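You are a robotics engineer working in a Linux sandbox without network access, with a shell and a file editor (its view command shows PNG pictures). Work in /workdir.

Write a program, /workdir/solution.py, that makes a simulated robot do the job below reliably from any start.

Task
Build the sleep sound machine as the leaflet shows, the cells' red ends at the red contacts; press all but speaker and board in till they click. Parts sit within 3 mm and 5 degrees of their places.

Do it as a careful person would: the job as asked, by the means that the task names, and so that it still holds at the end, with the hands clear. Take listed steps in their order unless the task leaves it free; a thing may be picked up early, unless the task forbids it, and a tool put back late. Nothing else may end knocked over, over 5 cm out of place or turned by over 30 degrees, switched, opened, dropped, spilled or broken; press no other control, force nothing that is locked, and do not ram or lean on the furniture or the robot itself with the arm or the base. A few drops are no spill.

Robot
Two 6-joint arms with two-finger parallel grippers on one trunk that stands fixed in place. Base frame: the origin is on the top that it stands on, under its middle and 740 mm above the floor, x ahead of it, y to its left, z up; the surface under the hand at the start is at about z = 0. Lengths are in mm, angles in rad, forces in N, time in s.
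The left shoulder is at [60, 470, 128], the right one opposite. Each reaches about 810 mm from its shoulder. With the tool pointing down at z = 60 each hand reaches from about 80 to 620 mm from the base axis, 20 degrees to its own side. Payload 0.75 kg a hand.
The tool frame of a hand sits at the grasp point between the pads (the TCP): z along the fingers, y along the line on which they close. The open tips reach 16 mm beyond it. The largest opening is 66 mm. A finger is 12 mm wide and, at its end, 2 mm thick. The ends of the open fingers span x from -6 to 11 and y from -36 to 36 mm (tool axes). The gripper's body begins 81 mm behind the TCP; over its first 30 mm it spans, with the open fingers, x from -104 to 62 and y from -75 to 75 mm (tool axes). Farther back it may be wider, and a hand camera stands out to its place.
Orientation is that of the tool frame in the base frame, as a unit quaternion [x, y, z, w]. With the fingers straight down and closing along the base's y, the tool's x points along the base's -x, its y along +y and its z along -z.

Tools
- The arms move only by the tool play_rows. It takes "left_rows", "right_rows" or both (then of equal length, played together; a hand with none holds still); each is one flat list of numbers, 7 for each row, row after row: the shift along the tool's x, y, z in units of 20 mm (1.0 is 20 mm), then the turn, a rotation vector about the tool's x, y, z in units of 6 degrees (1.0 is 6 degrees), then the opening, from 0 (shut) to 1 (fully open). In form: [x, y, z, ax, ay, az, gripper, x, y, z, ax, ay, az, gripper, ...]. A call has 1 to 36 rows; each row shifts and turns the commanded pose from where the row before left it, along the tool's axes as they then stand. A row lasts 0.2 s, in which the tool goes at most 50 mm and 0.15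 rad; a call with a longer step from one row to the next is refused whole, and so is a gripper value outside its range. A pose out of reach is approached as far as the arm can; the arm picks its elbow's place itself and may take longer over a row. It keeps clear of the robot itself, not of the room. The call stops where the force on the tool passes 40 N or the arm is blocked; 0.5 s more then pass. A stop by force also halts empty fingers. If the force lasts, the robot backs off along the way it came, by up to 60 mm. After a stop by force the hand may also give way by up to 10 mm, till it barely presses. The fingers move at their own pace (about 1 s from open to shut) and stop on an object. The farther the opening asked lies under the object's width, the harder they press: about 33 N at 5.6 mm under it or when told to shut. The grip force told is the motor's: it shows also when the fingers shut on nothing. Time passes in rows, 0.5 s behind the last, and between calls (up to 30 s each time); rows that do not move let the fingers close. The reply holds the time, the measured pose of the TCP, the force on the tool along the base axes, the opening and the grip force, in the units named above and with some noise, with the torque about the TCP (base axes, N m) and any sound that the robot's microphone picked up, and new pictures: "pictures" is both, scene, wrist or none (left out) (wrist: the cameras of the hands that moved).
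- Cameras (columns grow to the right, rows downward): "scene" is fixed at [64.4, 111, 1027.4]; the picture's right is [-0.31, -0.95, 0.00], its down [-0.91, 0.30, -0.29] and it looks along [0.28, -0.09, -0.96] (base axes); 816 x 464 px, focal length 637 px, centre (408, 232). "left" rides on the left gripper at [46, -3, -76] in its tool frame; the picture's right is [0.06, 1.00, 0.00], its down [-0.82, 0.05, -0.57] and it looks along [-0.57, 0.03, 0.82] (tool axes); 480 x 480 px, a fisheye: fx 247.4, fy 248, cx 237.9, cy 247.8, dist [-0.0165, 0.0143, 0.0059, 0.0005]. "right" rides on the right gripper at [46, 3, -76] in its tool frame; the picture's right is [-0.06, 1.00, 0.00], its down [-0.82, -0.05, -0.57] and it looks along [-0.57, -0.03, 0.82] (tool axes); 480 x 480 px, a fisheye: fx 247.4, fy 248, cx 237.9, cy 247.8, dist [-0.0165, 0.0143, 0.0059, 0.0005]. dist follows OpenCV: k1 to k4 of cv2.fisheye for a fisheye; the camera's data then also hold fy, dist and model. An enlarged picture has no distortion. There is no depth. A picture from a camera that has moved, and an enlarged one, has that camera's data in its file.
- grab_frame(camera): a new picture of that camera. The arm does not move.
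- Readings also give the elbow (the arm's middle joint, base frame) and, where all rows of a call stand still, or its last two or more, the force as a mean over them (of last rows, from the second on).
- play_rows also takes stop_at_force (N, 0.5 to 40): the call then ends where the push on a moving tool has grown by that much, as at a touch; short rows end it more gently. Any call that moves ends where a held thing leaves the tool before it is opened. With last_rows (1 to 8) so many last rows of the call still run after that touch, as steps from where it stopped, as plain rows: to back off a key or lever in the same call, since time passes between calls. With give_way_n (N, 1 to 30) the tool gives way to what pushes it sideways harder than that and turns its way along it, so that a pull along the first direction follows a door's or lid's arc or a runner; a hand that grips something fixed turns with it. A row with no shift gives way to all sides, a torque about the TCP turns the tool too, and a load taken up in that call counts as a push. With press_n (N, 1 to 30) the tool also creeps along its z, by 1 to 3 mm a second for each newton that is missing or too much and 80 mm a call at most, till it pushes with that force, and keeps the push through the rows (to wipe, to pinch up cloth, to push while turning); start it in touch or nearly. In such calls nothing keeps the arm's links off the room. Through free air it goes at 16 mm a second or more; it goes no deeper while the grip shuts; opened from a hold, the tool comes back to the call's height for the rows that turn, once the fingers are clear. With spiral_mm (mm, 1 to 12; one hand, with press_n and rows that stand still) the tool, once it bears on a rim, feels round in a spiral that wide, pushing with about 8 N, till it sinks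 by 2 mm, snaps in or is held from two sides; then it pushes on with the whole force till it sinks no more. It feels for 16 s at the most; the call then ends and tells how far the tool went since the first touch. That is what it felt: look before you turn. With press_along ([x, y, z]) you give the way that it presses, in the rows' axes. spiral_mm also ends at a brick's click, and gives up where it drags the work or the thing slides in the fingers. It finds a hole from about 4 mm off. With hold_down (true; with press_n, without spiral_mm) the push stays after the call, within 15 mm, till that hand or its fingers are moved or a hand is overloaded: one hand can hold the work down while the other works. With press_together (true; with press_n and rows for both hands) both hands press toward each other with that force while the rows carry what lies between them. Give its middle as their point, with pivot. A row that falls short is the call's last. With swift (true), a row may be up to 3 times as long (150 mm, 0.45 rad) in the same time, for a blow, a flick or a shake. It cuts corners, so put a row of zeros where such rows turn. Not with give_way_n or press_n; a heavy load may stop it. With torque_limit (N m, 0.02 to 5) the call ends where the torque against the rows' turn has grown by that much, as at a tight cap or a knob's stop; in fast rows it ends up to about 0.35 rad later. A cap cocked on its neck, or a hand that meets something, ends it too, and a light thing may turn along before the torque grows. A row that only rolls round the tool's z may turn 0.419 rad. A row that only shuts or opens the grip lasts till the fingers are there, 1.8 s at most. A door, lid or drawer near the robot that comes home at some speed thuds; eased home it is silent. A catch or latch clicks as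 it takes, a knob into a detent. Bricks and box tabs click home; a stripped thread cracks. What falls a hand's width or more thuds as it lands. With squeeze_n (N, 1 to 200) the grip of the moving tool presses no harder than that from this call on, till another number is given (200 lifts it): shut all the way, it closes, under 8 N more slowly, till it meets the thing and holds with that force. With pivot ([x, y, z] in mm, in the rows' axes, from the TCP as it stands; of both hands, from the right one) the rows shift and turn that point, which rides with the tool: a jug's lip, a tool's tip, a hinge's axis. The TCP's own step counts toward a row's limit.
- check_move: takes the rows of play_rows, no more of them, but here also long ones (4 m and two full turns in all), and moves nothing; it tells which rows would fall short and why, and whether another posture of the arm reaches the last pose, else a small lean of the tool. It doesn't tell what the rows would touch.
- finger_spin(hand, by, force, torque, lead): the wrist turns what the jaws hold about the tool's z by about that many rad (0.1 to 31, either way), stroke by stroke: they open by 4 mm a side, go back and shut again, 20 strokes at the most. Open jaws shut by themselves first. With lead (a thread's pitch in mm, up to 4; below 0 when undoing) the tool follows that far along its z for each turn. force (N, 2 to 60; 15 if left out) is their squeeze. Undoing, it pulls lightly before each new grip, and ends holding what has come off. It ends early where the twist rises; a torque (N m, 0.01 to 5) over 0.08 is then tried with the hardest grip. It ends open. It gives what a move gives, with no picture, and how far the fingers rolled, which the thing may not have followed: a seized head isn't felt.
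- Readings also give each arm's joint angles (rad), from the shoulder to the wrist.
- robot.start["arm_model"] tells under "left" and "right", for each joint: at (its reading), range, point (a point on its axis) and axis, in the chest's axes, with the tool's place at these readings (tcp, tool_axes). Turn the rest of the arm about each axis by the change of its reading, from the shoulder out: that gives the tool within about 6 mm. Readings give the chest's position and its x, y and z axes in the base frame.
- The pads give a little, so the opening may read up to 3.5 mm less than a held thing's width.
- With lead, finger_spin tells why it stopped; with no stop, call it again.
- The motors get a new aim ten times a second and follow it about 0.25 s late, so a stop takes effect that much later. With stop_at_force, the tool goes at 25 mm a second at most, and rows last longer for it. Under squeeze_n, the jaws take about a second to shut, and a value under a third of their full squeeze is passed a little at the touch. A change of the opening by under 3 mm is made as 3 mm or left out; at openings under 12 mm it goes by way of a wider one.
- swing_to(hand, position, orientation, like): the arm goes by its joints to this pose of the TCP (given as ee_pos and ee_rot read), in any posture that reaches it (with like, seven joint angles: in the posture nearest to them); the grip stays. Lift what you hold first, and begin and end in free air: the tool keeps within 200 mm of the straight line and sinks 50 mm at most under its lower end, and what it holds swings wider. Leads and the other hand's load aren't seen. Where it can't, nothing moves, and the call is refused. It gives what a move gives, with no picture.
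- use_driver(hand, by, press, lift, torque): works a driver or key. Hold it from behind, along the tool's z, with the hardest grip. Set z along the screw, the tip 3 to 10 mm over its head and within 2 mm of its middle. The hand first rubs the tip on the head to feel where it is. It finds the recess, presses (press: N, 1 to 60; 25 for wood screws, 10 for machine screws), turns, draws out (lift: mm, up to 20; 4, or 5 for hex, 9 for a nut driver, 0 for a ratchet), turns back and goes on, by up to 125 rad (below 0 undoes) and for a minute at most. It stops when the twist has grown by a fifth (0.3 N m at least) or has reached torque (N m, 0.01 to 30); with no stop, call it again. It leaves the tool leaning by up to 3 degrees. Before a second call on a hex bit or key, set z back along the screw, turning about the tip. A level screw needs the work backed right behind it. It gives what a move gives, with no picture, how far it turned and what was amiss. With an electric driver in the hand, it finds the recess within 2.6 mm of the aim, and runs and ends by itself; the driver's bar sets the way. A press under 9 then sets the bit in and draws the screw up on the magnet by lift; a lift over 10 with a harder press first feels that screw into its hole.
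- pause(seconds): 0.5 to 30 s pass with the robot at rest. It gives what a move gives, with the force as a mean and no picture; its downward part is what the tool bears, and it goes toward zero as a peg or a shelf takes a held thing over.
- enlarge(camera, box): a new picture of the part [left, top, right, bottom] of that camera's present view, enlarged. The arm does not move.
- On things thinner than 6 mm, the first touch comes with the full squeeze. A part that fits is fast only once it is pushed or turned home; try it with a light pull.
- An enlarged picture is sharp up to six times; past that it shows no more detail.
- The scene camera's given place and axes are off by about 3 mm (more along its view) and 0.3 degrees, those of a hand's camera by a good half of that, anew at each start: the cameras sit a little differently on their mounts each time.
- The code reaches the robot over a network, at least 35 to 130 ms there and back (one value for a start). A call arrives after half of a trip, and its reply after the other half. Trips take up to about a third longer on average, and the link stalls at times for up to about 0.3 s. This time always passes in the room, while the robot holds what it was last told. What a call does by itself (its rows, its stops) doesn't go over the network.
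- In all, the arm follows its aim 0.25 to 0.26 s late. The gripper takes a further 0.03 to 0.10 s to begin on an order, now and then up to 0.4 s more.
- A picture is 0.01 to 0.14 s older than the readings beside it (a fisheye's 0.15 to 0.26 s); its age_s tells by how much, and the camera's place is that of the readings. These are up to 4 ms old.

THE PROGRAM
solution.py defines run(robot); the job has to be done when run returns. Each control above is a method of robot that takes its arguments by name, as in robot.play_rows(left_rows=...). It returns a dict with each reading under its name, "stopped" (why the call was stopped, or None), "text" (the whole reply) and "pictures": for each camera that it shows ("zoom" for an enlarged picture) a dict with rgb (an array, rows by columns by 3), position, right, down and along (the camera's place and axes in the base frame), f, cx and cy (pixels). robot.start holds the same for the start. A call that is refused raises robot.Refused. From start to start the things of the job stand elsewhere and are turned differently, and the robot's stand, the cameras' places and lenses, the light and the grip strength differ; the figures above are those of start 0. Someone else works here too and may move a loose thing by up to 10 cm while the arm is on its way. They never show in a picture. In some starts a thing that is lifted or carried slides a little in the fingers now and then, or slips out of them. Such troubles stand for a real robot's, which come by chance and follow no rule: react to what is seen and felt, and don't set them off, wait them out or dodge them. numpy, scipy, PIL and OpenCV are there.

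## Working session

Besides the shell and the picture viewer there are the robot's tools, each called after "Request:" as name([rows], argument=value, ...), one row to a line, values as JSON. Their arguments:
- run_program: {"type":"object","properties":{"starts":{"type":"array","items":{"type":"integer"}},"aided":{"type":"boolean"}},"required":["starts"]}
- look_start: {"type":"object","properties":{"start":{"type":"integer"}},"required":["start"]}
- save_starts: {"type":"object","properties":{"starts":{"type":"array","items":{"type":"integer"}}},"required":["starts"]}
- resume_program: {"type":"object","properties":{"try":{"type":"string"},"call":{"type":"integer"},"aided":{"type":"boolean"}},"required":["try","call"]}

Start 0 reads:
time: 0.0
left_ee_pos: [334.6, 109.9, 211.4]
left_ee_rot: [0.003, 1.0, 0.006, -0.004]
left_ft_force: [0.2, 0.2, 0.4]
left_wrist_torque: [-0.03, 0.0, 0.0]
left_gripper_width: 66.0
left_grip_force: 0.1
left_joint angles: [0.92, 0.34, 0.0, 1.162, 0.0, 1.655, 0.911]
left_elbow: [155.0, 346.0, 391.0]
right_ee_pos: [328.0, -129.0, 211.9]
right_ee_rot: [-0.002, 1.0, -0.006, -0.004]
right_ft_force: [0.1, -0.4, -0.3]
right_wrist_torque: [-0.01, 0.02, 0.03]
right_gripper_width: 66.0
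right_grip_force: 0.1
right_joint angles: [0.904, 0.269, 0.0, 1.269, 0.0, 1.621, 0.901]
right_elbow: [145.1, -362.1, 400.8]
chest position: [-0.1, -0.0, 128.0]
chest axes: [[1.0, -0.0004, 0.0], [0.0004, 1.0, 0.0], [0.0, 0.0, 1.0]]
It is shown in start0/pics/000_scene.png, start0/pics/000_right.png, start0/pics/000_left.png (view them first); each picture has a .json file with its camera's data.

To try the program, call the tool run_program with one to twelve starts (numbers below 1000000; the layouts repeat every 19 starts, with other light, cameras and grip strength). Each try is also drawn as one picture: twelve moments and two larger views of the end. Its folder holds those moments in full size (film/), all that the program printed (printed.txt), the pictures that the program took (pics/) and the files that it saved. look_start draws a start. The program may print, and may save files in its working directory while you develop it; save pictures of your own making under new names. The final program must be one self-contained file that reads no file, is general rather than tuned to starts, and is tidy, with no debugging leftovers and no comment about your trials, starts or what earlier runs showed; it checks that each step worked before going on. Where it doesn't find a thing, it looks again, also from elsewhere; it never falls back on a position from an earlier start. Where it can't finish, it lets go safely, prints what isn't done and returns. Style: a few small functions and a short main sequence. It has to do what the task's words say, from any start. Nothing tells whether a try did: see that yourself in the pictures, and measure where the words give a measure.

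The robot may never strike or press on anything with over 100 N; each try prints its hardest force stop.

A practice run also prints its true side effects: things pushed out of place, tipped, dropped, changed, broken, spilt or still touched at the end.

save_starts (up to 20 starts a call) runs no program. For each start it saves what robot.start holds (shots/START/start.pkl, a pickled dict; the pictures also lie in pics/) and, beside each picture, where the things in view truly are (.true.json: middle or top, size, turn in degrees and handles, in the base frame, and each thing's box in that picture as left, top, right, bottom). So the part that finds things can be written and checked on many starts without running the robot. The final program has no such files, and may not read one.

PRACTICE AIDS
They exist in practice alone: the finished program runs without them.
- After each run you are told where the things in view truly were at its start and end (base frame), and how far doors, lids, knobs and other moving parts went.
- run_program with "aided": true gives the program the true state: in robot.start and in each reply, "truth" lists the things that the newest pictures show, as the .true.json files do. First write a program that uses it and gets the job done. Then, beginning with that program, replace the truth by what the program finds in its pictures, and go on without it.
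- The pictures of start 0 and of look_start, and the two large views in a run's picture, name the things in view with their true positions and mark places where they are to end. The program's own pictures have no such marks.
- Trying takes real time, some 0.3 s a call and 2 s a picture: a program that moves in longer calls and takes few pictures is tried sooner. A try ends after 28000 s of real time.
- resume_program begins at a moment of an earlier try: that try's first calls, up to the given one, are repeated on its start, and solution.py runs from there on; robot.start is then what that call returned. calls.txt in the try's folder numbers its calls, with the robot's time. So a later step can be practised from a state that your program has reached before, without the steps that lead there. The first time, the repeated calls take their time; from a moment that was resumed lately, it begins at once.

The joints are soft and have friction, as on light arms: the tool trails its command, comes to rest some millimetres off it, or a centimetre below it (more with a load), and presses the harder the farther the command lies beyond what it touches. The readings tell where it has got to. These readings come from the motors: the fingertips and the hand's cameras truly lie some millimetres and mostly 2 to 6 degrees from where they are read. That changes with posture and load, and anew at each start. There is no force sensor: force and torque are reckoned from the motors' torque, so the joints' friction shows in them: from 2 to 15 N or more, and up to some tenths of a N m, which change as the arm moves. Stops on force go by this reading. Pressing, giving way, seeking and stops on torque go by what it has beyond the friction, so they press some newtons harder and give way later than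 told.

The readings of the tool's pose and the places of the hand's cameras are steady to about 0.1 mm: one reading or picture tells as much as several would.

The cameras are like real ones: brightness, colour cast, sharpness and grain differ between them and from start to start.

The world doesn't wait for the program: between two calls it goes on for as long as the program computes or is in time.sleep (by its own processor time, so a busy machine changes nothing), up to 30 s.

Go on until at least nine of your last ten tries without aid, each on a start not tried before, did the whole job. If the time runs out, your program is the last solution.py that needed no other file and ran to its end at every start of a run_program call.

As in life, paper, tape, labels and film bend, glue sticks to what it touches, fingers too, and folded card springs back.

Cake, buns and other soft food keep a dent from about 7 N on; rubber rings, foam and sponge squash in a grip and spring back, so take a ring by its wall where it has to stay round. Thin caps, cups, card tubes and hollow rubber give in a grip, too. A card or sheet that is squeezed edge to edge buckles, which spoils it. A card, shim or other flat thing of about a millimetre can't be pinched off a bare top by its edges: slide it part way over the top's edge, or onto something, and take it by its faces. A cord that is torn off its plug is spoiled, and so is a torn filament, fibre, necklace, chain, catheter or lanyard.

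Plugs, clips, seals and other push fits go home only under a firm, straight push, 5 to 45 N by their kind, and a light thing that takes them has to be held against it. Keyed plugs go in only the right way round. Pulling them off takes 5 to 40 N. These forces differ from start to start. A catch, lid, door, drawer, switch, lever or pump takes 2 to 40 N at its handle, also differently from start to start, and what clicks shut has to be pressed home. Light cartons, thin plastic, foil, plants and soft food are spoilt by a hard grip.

```bash
cd /workdir; ls -laR . | head -50; cat start0/pics/*.json; nproc; free -g; python3 -c "import cv2, numpy, scipy, sys; print(cv2.__version__, numpy.__version__, scipy.__version__, sys.version)"
```

```text
.:
total 16
drwxr-xr-x  4 agent agent 4096 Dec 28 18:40 .
drwxr-xr-x 22 root  root  4096 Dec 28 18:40 ..
drwxr-xr-x  2 agent agent 4096 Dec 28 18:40 pics
drwxr-xr-x  3 agent agent 4096 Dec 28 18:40 start0

./pics:
total 8
drwxr-xr-x 2 agent agent 4096 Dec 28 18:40 .
drwxr-xr-x 4 agent agent 4096 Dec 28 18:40 ..

./start0:
total 12
drwxr-xr-x 3 agent agent 4096 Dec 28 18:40 .
drwxr-xr-x 4 agent agent 4096 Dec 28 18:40 ..
drwxr-xr-x 2 agent agent 4096 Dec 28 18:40 pics

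./start0/pics:
total 1192
drwxr-xr-x 2 agent agent   4096 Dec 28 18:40 .
drwxr-xr-x 3 agent agent   4096 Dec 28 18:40 ..
-rw-r--r-- 1 agent agent    271 Jan  1  1970 000_left.json
-rw-r--r-- 1 agent agent 300371 Jan  1  1970 000_left.png
-rw-r--r-- 1 agent agent    274 Jan  1  1970 000_right.json
-rw-r--r-- 1 agent agent 303434 Jan  1  1970 000_right.png
-rw-r--r-- 1 agent agent    196 Jan  1  1970 000_scene.json
-rw-r--r-- 1 agent agent 586587 Jan  1  1970 000_scene.png
{"position": [286.5, 106.0, 288.2], "right": [-0.0512, 0.9986, 0.0137], "down": [0.8226, 0.0344, 0.5677], "along": [0.5663, 0.0404, -0.8232], "f": 247.4, "cx": 237.9, "cy": 247.8, "fy": 248.0, "dist": [-0.0165, 0.0143, 0.0059, 0.0005], "model": "fisheye", "age_s": 0.208}{"position": [282.3, -124.5, 287.4], "right": [0.0578, 0.9982, -0.0125], "down": [0.8223, -0.0405, 0.5676], "along": [0.5661, -0.0431, -0.8232], "f": 247.4, "cx": 237.9, "cy": 247.8, "fy": 248.0, "dist": [-0.0165, 0.0143, 0.0059, 0.0005], "model": "fisheye", "age_s": 0.226}{"position": [64.4, 111.0, 1027.4], "right": [-0.3149, -0.9491, 0.0], "down": [-0.9076, 0.3011, -0.2927], "along": [0.2778, -0.0922, -0.9562], "f": 637.4, "cx": 408.0, "cy": 232.0, "age_s": 0.116}2
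               total        used        free      shared  buff/cache   available
Mem:               3           0           3           0           0           3
Swap:              0           0           0
4.12.0 2.3.5 1.16.1 3.13.15 (main, Aug  5 2026, 12:25:43) [GCC 15.3.0]
```

View /workdir/start0/pics/000_scene.png

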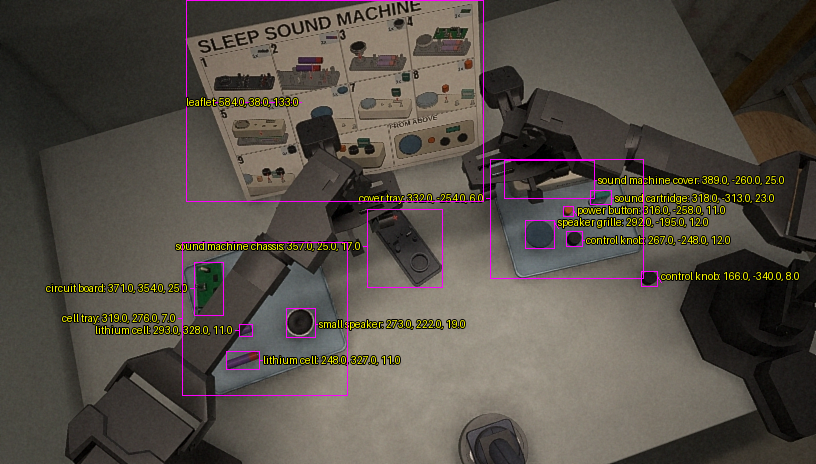

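View /workdir/start0/pics/000_right.png

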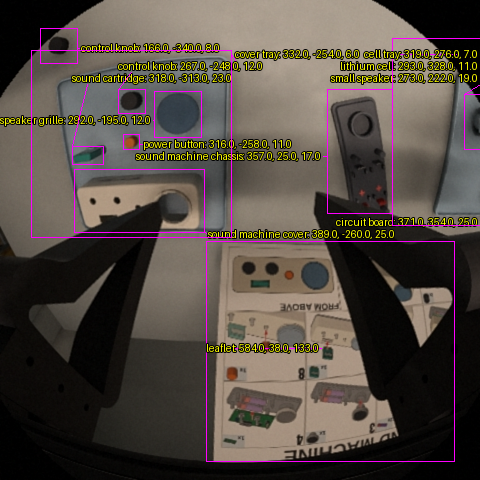

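View /workdir/start0/pics/000_left.png

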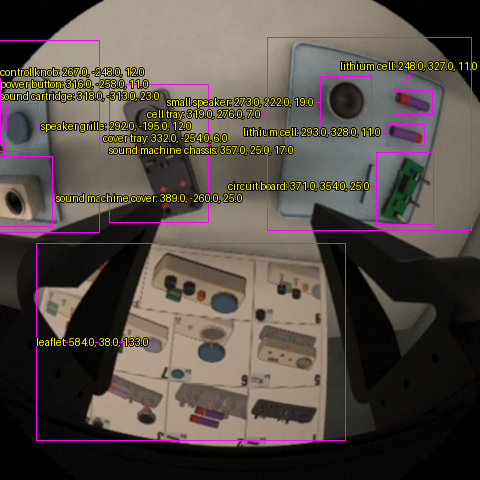

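Request:
save_starts(starts=[0,1,2,3,4,5,6,7,8,9,10,11,12,13,14,15,16,17,18])

```text
shots/0: start.pkl, pics/000_scene.true.json, pics/000_right.true.json, pics/000_left.true.json
shots/1: start.pkl, pics/000_scene.true.json, pics/000_right.true.json, pics/000_left.true.json
shots/2: start.pkl, pics/000_scene.true.json, pics/000_right.true.json, pics/000_left.true.json
shots/3: start.pkl, pics/000_scene.true.json, pics/000_right.true.json, pics/000_left.true.json
shots/4: start.pkl, pics/000_scene.true.json, pics/000_right.true.json, pics/000_left.true.json
shots/5: start.pkl, pics/000_scene.true.json, pics/000_right.true.json, pics/000_left.true.json
shots/6: start.pkl, pics/000_scene.true.json, pics/000_right.true.json, pics/000_left.true.json
shots/7: start.pkl, pics/000_scene.true.json, pics/000_right.true.json, pics/000_left.true.json
shots/8: start.pkl, pics/000_scene.true.json, pics/000_right.true.json, pics/000_left.true.json
shots/9: start.pkl, pics/000_scene.true.json, pics/000_right.true.json, pics/000_left.true.json
shots/10: start.pkl, pics/000_scene.true.json, pics/000_right.true.json, pics/000_left.true.json
shots/11: start.pkl, pics/000_scene.true.json, pics/000_right.true.json, pics/000_left.true.json
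shots/12: start.pkl, pics/000_scene.true.json, pics/000_right.true.json, pics/000_left.true.json
shots/13: start.pkl, pics/000_scene.true.json, pics/000_right.true.json, pics/000_left.true.json
shots/14: start.pkl, pics/000_scene.true.json, pics/000_right.true.json, pics/000_left.true.json
shots/15: start.pkl, pics/000_scene.true.json, pics/000_right.true.json, pics/000_left.true.json
shots/16: start.pkl, pics/000_scene.true.json, pics/000_right.true.json, pics/000_left.true.json
shots/17: start.pkl, pics/000_scene.true.json, pics/000_right.true.json, pics/000_left.true.json
shots/18: start.pkl, pics/000_scene.true.json, pics/000_right.true.json, pics/000_left.true.json
```

```bash
cd /workdir; ls -R shots | head -30; cat shots/0/pics/*scene*.true.json; python3 -c "
import pickle
s=pickle.load(open('shots/0/start.pkl','rb'))
for k,v in s.items():
    if k!='pictures': print(k,':',v)
for k,v in s['pictures'].items(): print(k,{a:b for a,b in v.items() if a!='rgb'})
"; pip list 2>/dev/null
```

```text
shots:
0
1
10
11
12
13
14
15
16
17
18
2
3
4
5
6
7
8
9

shots/0:
pics
start.pkl

shots/0/pics:
000_left.json
000_left.png
000_left.true.json
000_right.json
{"time_s": 0.0, "things": [{"name": "sound machine chassis", "centre": [357.0, 25.0, 17.0], "size": [160.0, 58.0, 34.0], "yaw": 17.0, "tilt": 0, "foot_top_z": [0.0, 34.0], "box": [367, 209, 442, 287]}, {"name": "small speaker", "centre": [273.0, 222.0, 19.0], "size": [45.0, 45.0, 30.0], "yaw": -89.0, "tilt": 0, "foot_top_z": [4.0, 34.0], "box": [286, 308, 315, 337]}, {"name": "circuit board", "centre": [371.0, 354.0, 25.0], "size": [92.0, 46.0, 28.0], "yaw": 169.0, "tilt": 13, "foot_top_z": [4.0, 47.0], "box": [194, 262, 223, 315]}, {"name": "lithium cell", "centre": [248.0, 327.0, 11.0], "size": [50.0, 14.0, 14.0], "yaw":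 -89.0, "tilt": 0, "foot_top_z": [4.0, 18.0], "box": [226, 351, 259, 369]}, {"name": "lithium cell", "centre": [293.0, 328.0, 11.0], "size": [50.0, 14.0, 14.0], "yaw": 91.0, "tilt": 0, "foot_top_z": [4.0, 18.0], "box": [239, 324, 252, 336]}, {"name": "sound machine cover", "centre": [389.0, -260.0, 25.0], "size": [160.0, 58.0, 41.0], "yaw": -96.0, "tilt": 0, "foot_top_z": [4.0, 45.0], "box": [504, 160, 594, 198]}, {"name": "speaker grille", "centre": [292.0, -195.0, 12.0], "size": [47.0, 47.0, 15.0], "yaw": -96.0, "tilt": 0, "foot_top_z": [4.0, 19.0], "box": [525, 220, 554, 248]}, {"name": "sound cartridge", "centre": [318.0, -313.0, 23.0], "size": [26.0, 9.0, 37.0], "yaw": -96.0, "tilt": 0, "foot_top_z": [5.0, 42.0], "box": [590, 190, 611, 204]}, {"name": "power button", "centre": [316.0, -258.0, 11.0], "size": [14.0, 14.0, 13.0], "yaw": -96.0, "tilt": 0, "foot_top_z": [4.0, 17.0], "box": [563, 206, 573, 216]}, {"name": "control knob", "centre": [267.0, -248.0, 12.0], "size": [22.0, 22.0, 16.0], "yaw": -96.0, "tilt": 0, "foot_top_z": [4.0, 20.0], "box": [566, 231, 582, 246]}, {"name": "control knob", "centre": [166.0, -340.0, 8.0], "size": [22.0, 22.0, 16.0], "yaw": -150.0, "tilt": 0, "foot_top_z": [0.0, 16.0], "box": [641, 271, 657, 286]}, {"name": "cover tray", "centre": [332.0, -254.0, 6.0], "size": [220.0, 220.0, 12.0], "yaw": -96.0, "tilt": 0, "foot_top_z": [0.0, 12.0], "box": [490, 159, 643, 278]}, {"name": "cell tray", "centre": [319.0, 276.0, 7.0], "size": [220.0, 220.0, 14.0], "yaw": -89.0, "tilt": 0, "foot_top_z": [0.0, 14.0], "box": [182, 242, 347, 395]}, {"name": "leaflet", "centre": [584.0, 38.0, 133.0], "size": [420.0, 193.0, 265.0], "yaw": -95.0, "tilt": 0, "foot_top_z": [0.0, 265.0], "box": [186, 0, 483, 201]}]}stopped : None
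text : time: 0.0
left_ee_pos: [334.6, 109.9, 211.4]
left_ee_rot: [0.003, 1.0, 0.006, -0.004]
left_ft_force: [0.2, 0.2, 0.4]
left_wrist_torque: [-0.03, 0.0, 0.0]
left_gripper_width: 66.0
left_grip_force: 0.1
left_joint angles: [0.92, 0.34, 0.0, 1.162, 0.0, 1.655, 0.911]
left_elbow: [155.0, 346.0, 391.0]
right_ee_pos: [328.0, -129.0, 211.9]
right_ee_rot: [-0.002, 1.0, -0.006, -0.004]
right_ft_force: [0.1, -0.4, -0.3]
right_wrist_torque: [-0.01, 0.02, 0.03]
right_gripper_width: 66.0
right_grip_force: 0.1
right_joint angles: [0.904, 0.269, 0.0, 1.269, 0.0, 1.621, 0.901]
right_elbow: [145.1, -362.1, 400.8]
chest position: [-0.1, -0.0, 128.0]
chest axes: [[1.0, -0.0004, 0.0], [0.0004, 1.0, 0.0], [0.0, 0.0, 1.0]]
time : 0.0
left_ee_pos : [334.6, 109.9, 211.4]
left_ee_rot : [0.003, 1.0, 0.006, -0.004]
left_ft_force : [0.2, 0.2, 0.4]
left_wrist_torque : [-0.03, 0.0, 0.0]
left_gripper_width : 66.0
left_grip_force : 0.1
left_joint angles : [0.92, 0.34, 0.0, 1.162, 0.0, 1.655, 0.911]
left_elbow : [155.0, 346.0, 391.0]
right_ee_pos : [328.0, -129.0, 211.9]
right_ee_rot : [-0.002, 1.0, -0.006, -0.004]
right_ft_force : [0.1, -0.4, -0.3]
right_wrist_torque : [-0.01, 0.02, 0.03]
right_gripper_width : 66.0
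right_grip_force : 0.1
right_joint angles : [0.904, 0.269, 0.0, 1.269, 0.0, 1.621, 0.901]
right_elbow : [145.1, -362.1, 400.8]
chest position : [-0.1, -0.0, 128.0]
chest axes : [[1.0, -0.0004, 0.0], [0.0004, 1.0, 0.0], [0.0, 0.0, 1.0]]
arm_model : {'left': {'at': [0.91909, 0.34104, 0.0, 1.16187, 0.00052, 1.65492, 0.91176], 'range': [[-3.05433, 3.05433], [-1.81514, 1.22173], [0.0, 0.0], [0.03491, 3.10669], [-3.05433, 3.05433], [-1.8326, 2.19911], [-3.05433, 3.05433]], 'point': [[60.0, 470.0, -48.0], [60.0, 470.0, 0.0], [60.0, 470.0, 0.0], [154.9, 345.6, 262.8], [275.9, 187.0, 276.4], [336.4, 107.7, 283.2], [335.4, 109.0, 178.5]], 'axis': [[0.0, 0.0, -1.0], [0.795, 0.6065, 0.0], [0.0, 0.0, 0.0], [0.795, 0.6065, 0.0], [-0.6052, 0.7932, -0.0679], [0.7951, 0.6065, -0.0005], [0.0102, -0.0126, 0.9999]], 'slides': [False, False, False, False, False, False, False], 'tcp': [334.5, 110.2, 83.5], 'tool_axes': [[-0.9999, 0.0064, 0.0095], [0.0066, 0.9999, 0.0125], [-0.0094, 0.0126, -0.9999]]}, 'right': {'at': [0.9046, 0.26878, 0.0, 1.26816, 0.00035, 1.62054, 0.89989], 'range': [[-3.05433, 3.05433], [-1.81514, 1.22173], [0.0, 0.0], [0.03491, 3.10669], [-3.05433, 3.05433], [-1.8326, 2.19911], [-3.05433, 3.05433]], 'point': [[60.0, -470.0, -48.0], [60.0, -470.0, 0.0], [60.0, -470.0, 0.0], [144.7, -362.2, 273.4], [268.3, -205.1, 280.2], [330.0, -126.5, 283.6], [329.0, -127.8, 178.9]], 'axis': [[0.0, 0.0, 1.0], [-0.7861, 0.6181, 0.0], [0.0, 0.0, 0.0], [-0.7861, 0.6181, 0.0], [0.6177, 0.7857, 0.0338], [-0.7861, 0.6181, 0.0003], [-0.0101, -0.0124, -0.9999]], 'slides': [False, False, False, False, False, False, False], 'tcp': [328.1, -129.0, 83.9], 'tool_axes': [[-1.0, -0.0037, 0.0093], [-0.0038, 0.9999, -0.0124], [-0.0093, -0.0124, -0.9999]]}}
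scene {'position': array([  64.4,  111. , 1027.4]), 'right': array([-0.3149, -0.9491,  0.    ]), 'down': array([-0.9076,  0.3011, -0.2927]), 'along': array([ 0.2778, -0.0922, -0.9562]), 'f': 637.4, 'cx': 408.0, 'cy': 232.0, 'age_s': 0.116}
right {'position': array([ 282.3, -124.5,  287.4]), 'right': array([ 0.0578,  0.9982, -0.0125]), 'down': array([ 0.8223, -0.0405,  0.5676]), 'along': array([ 0.5661, -0.0431, -0.8232]), 'f': 247.4, 'cx': 237.9, 'cy': 247.8, 'fy': 248.0, 'dist': array([-0.0165,  0.0143,  0.0059,  0.0005]), 'model': 'fisheye', 'age_s': 0.226}
left {'position': array([286.5, 106. , 288.2]), 'right': array([-0.0512,  0.9986,  0.0137]), 'down': array([0.8226, 0.0344, 0.5677]), 'along': array([ 0.5663,  0.0404, -0.8232]), 'f': 247.4, 'cx': 237.9, 'cy': 247.8, 'fy': 248.0, 'dist': array([-0.0165,  0.0143,  0.0059,  0.0005]), 'model': 'fisheye', 'age_s': 0.208}
```

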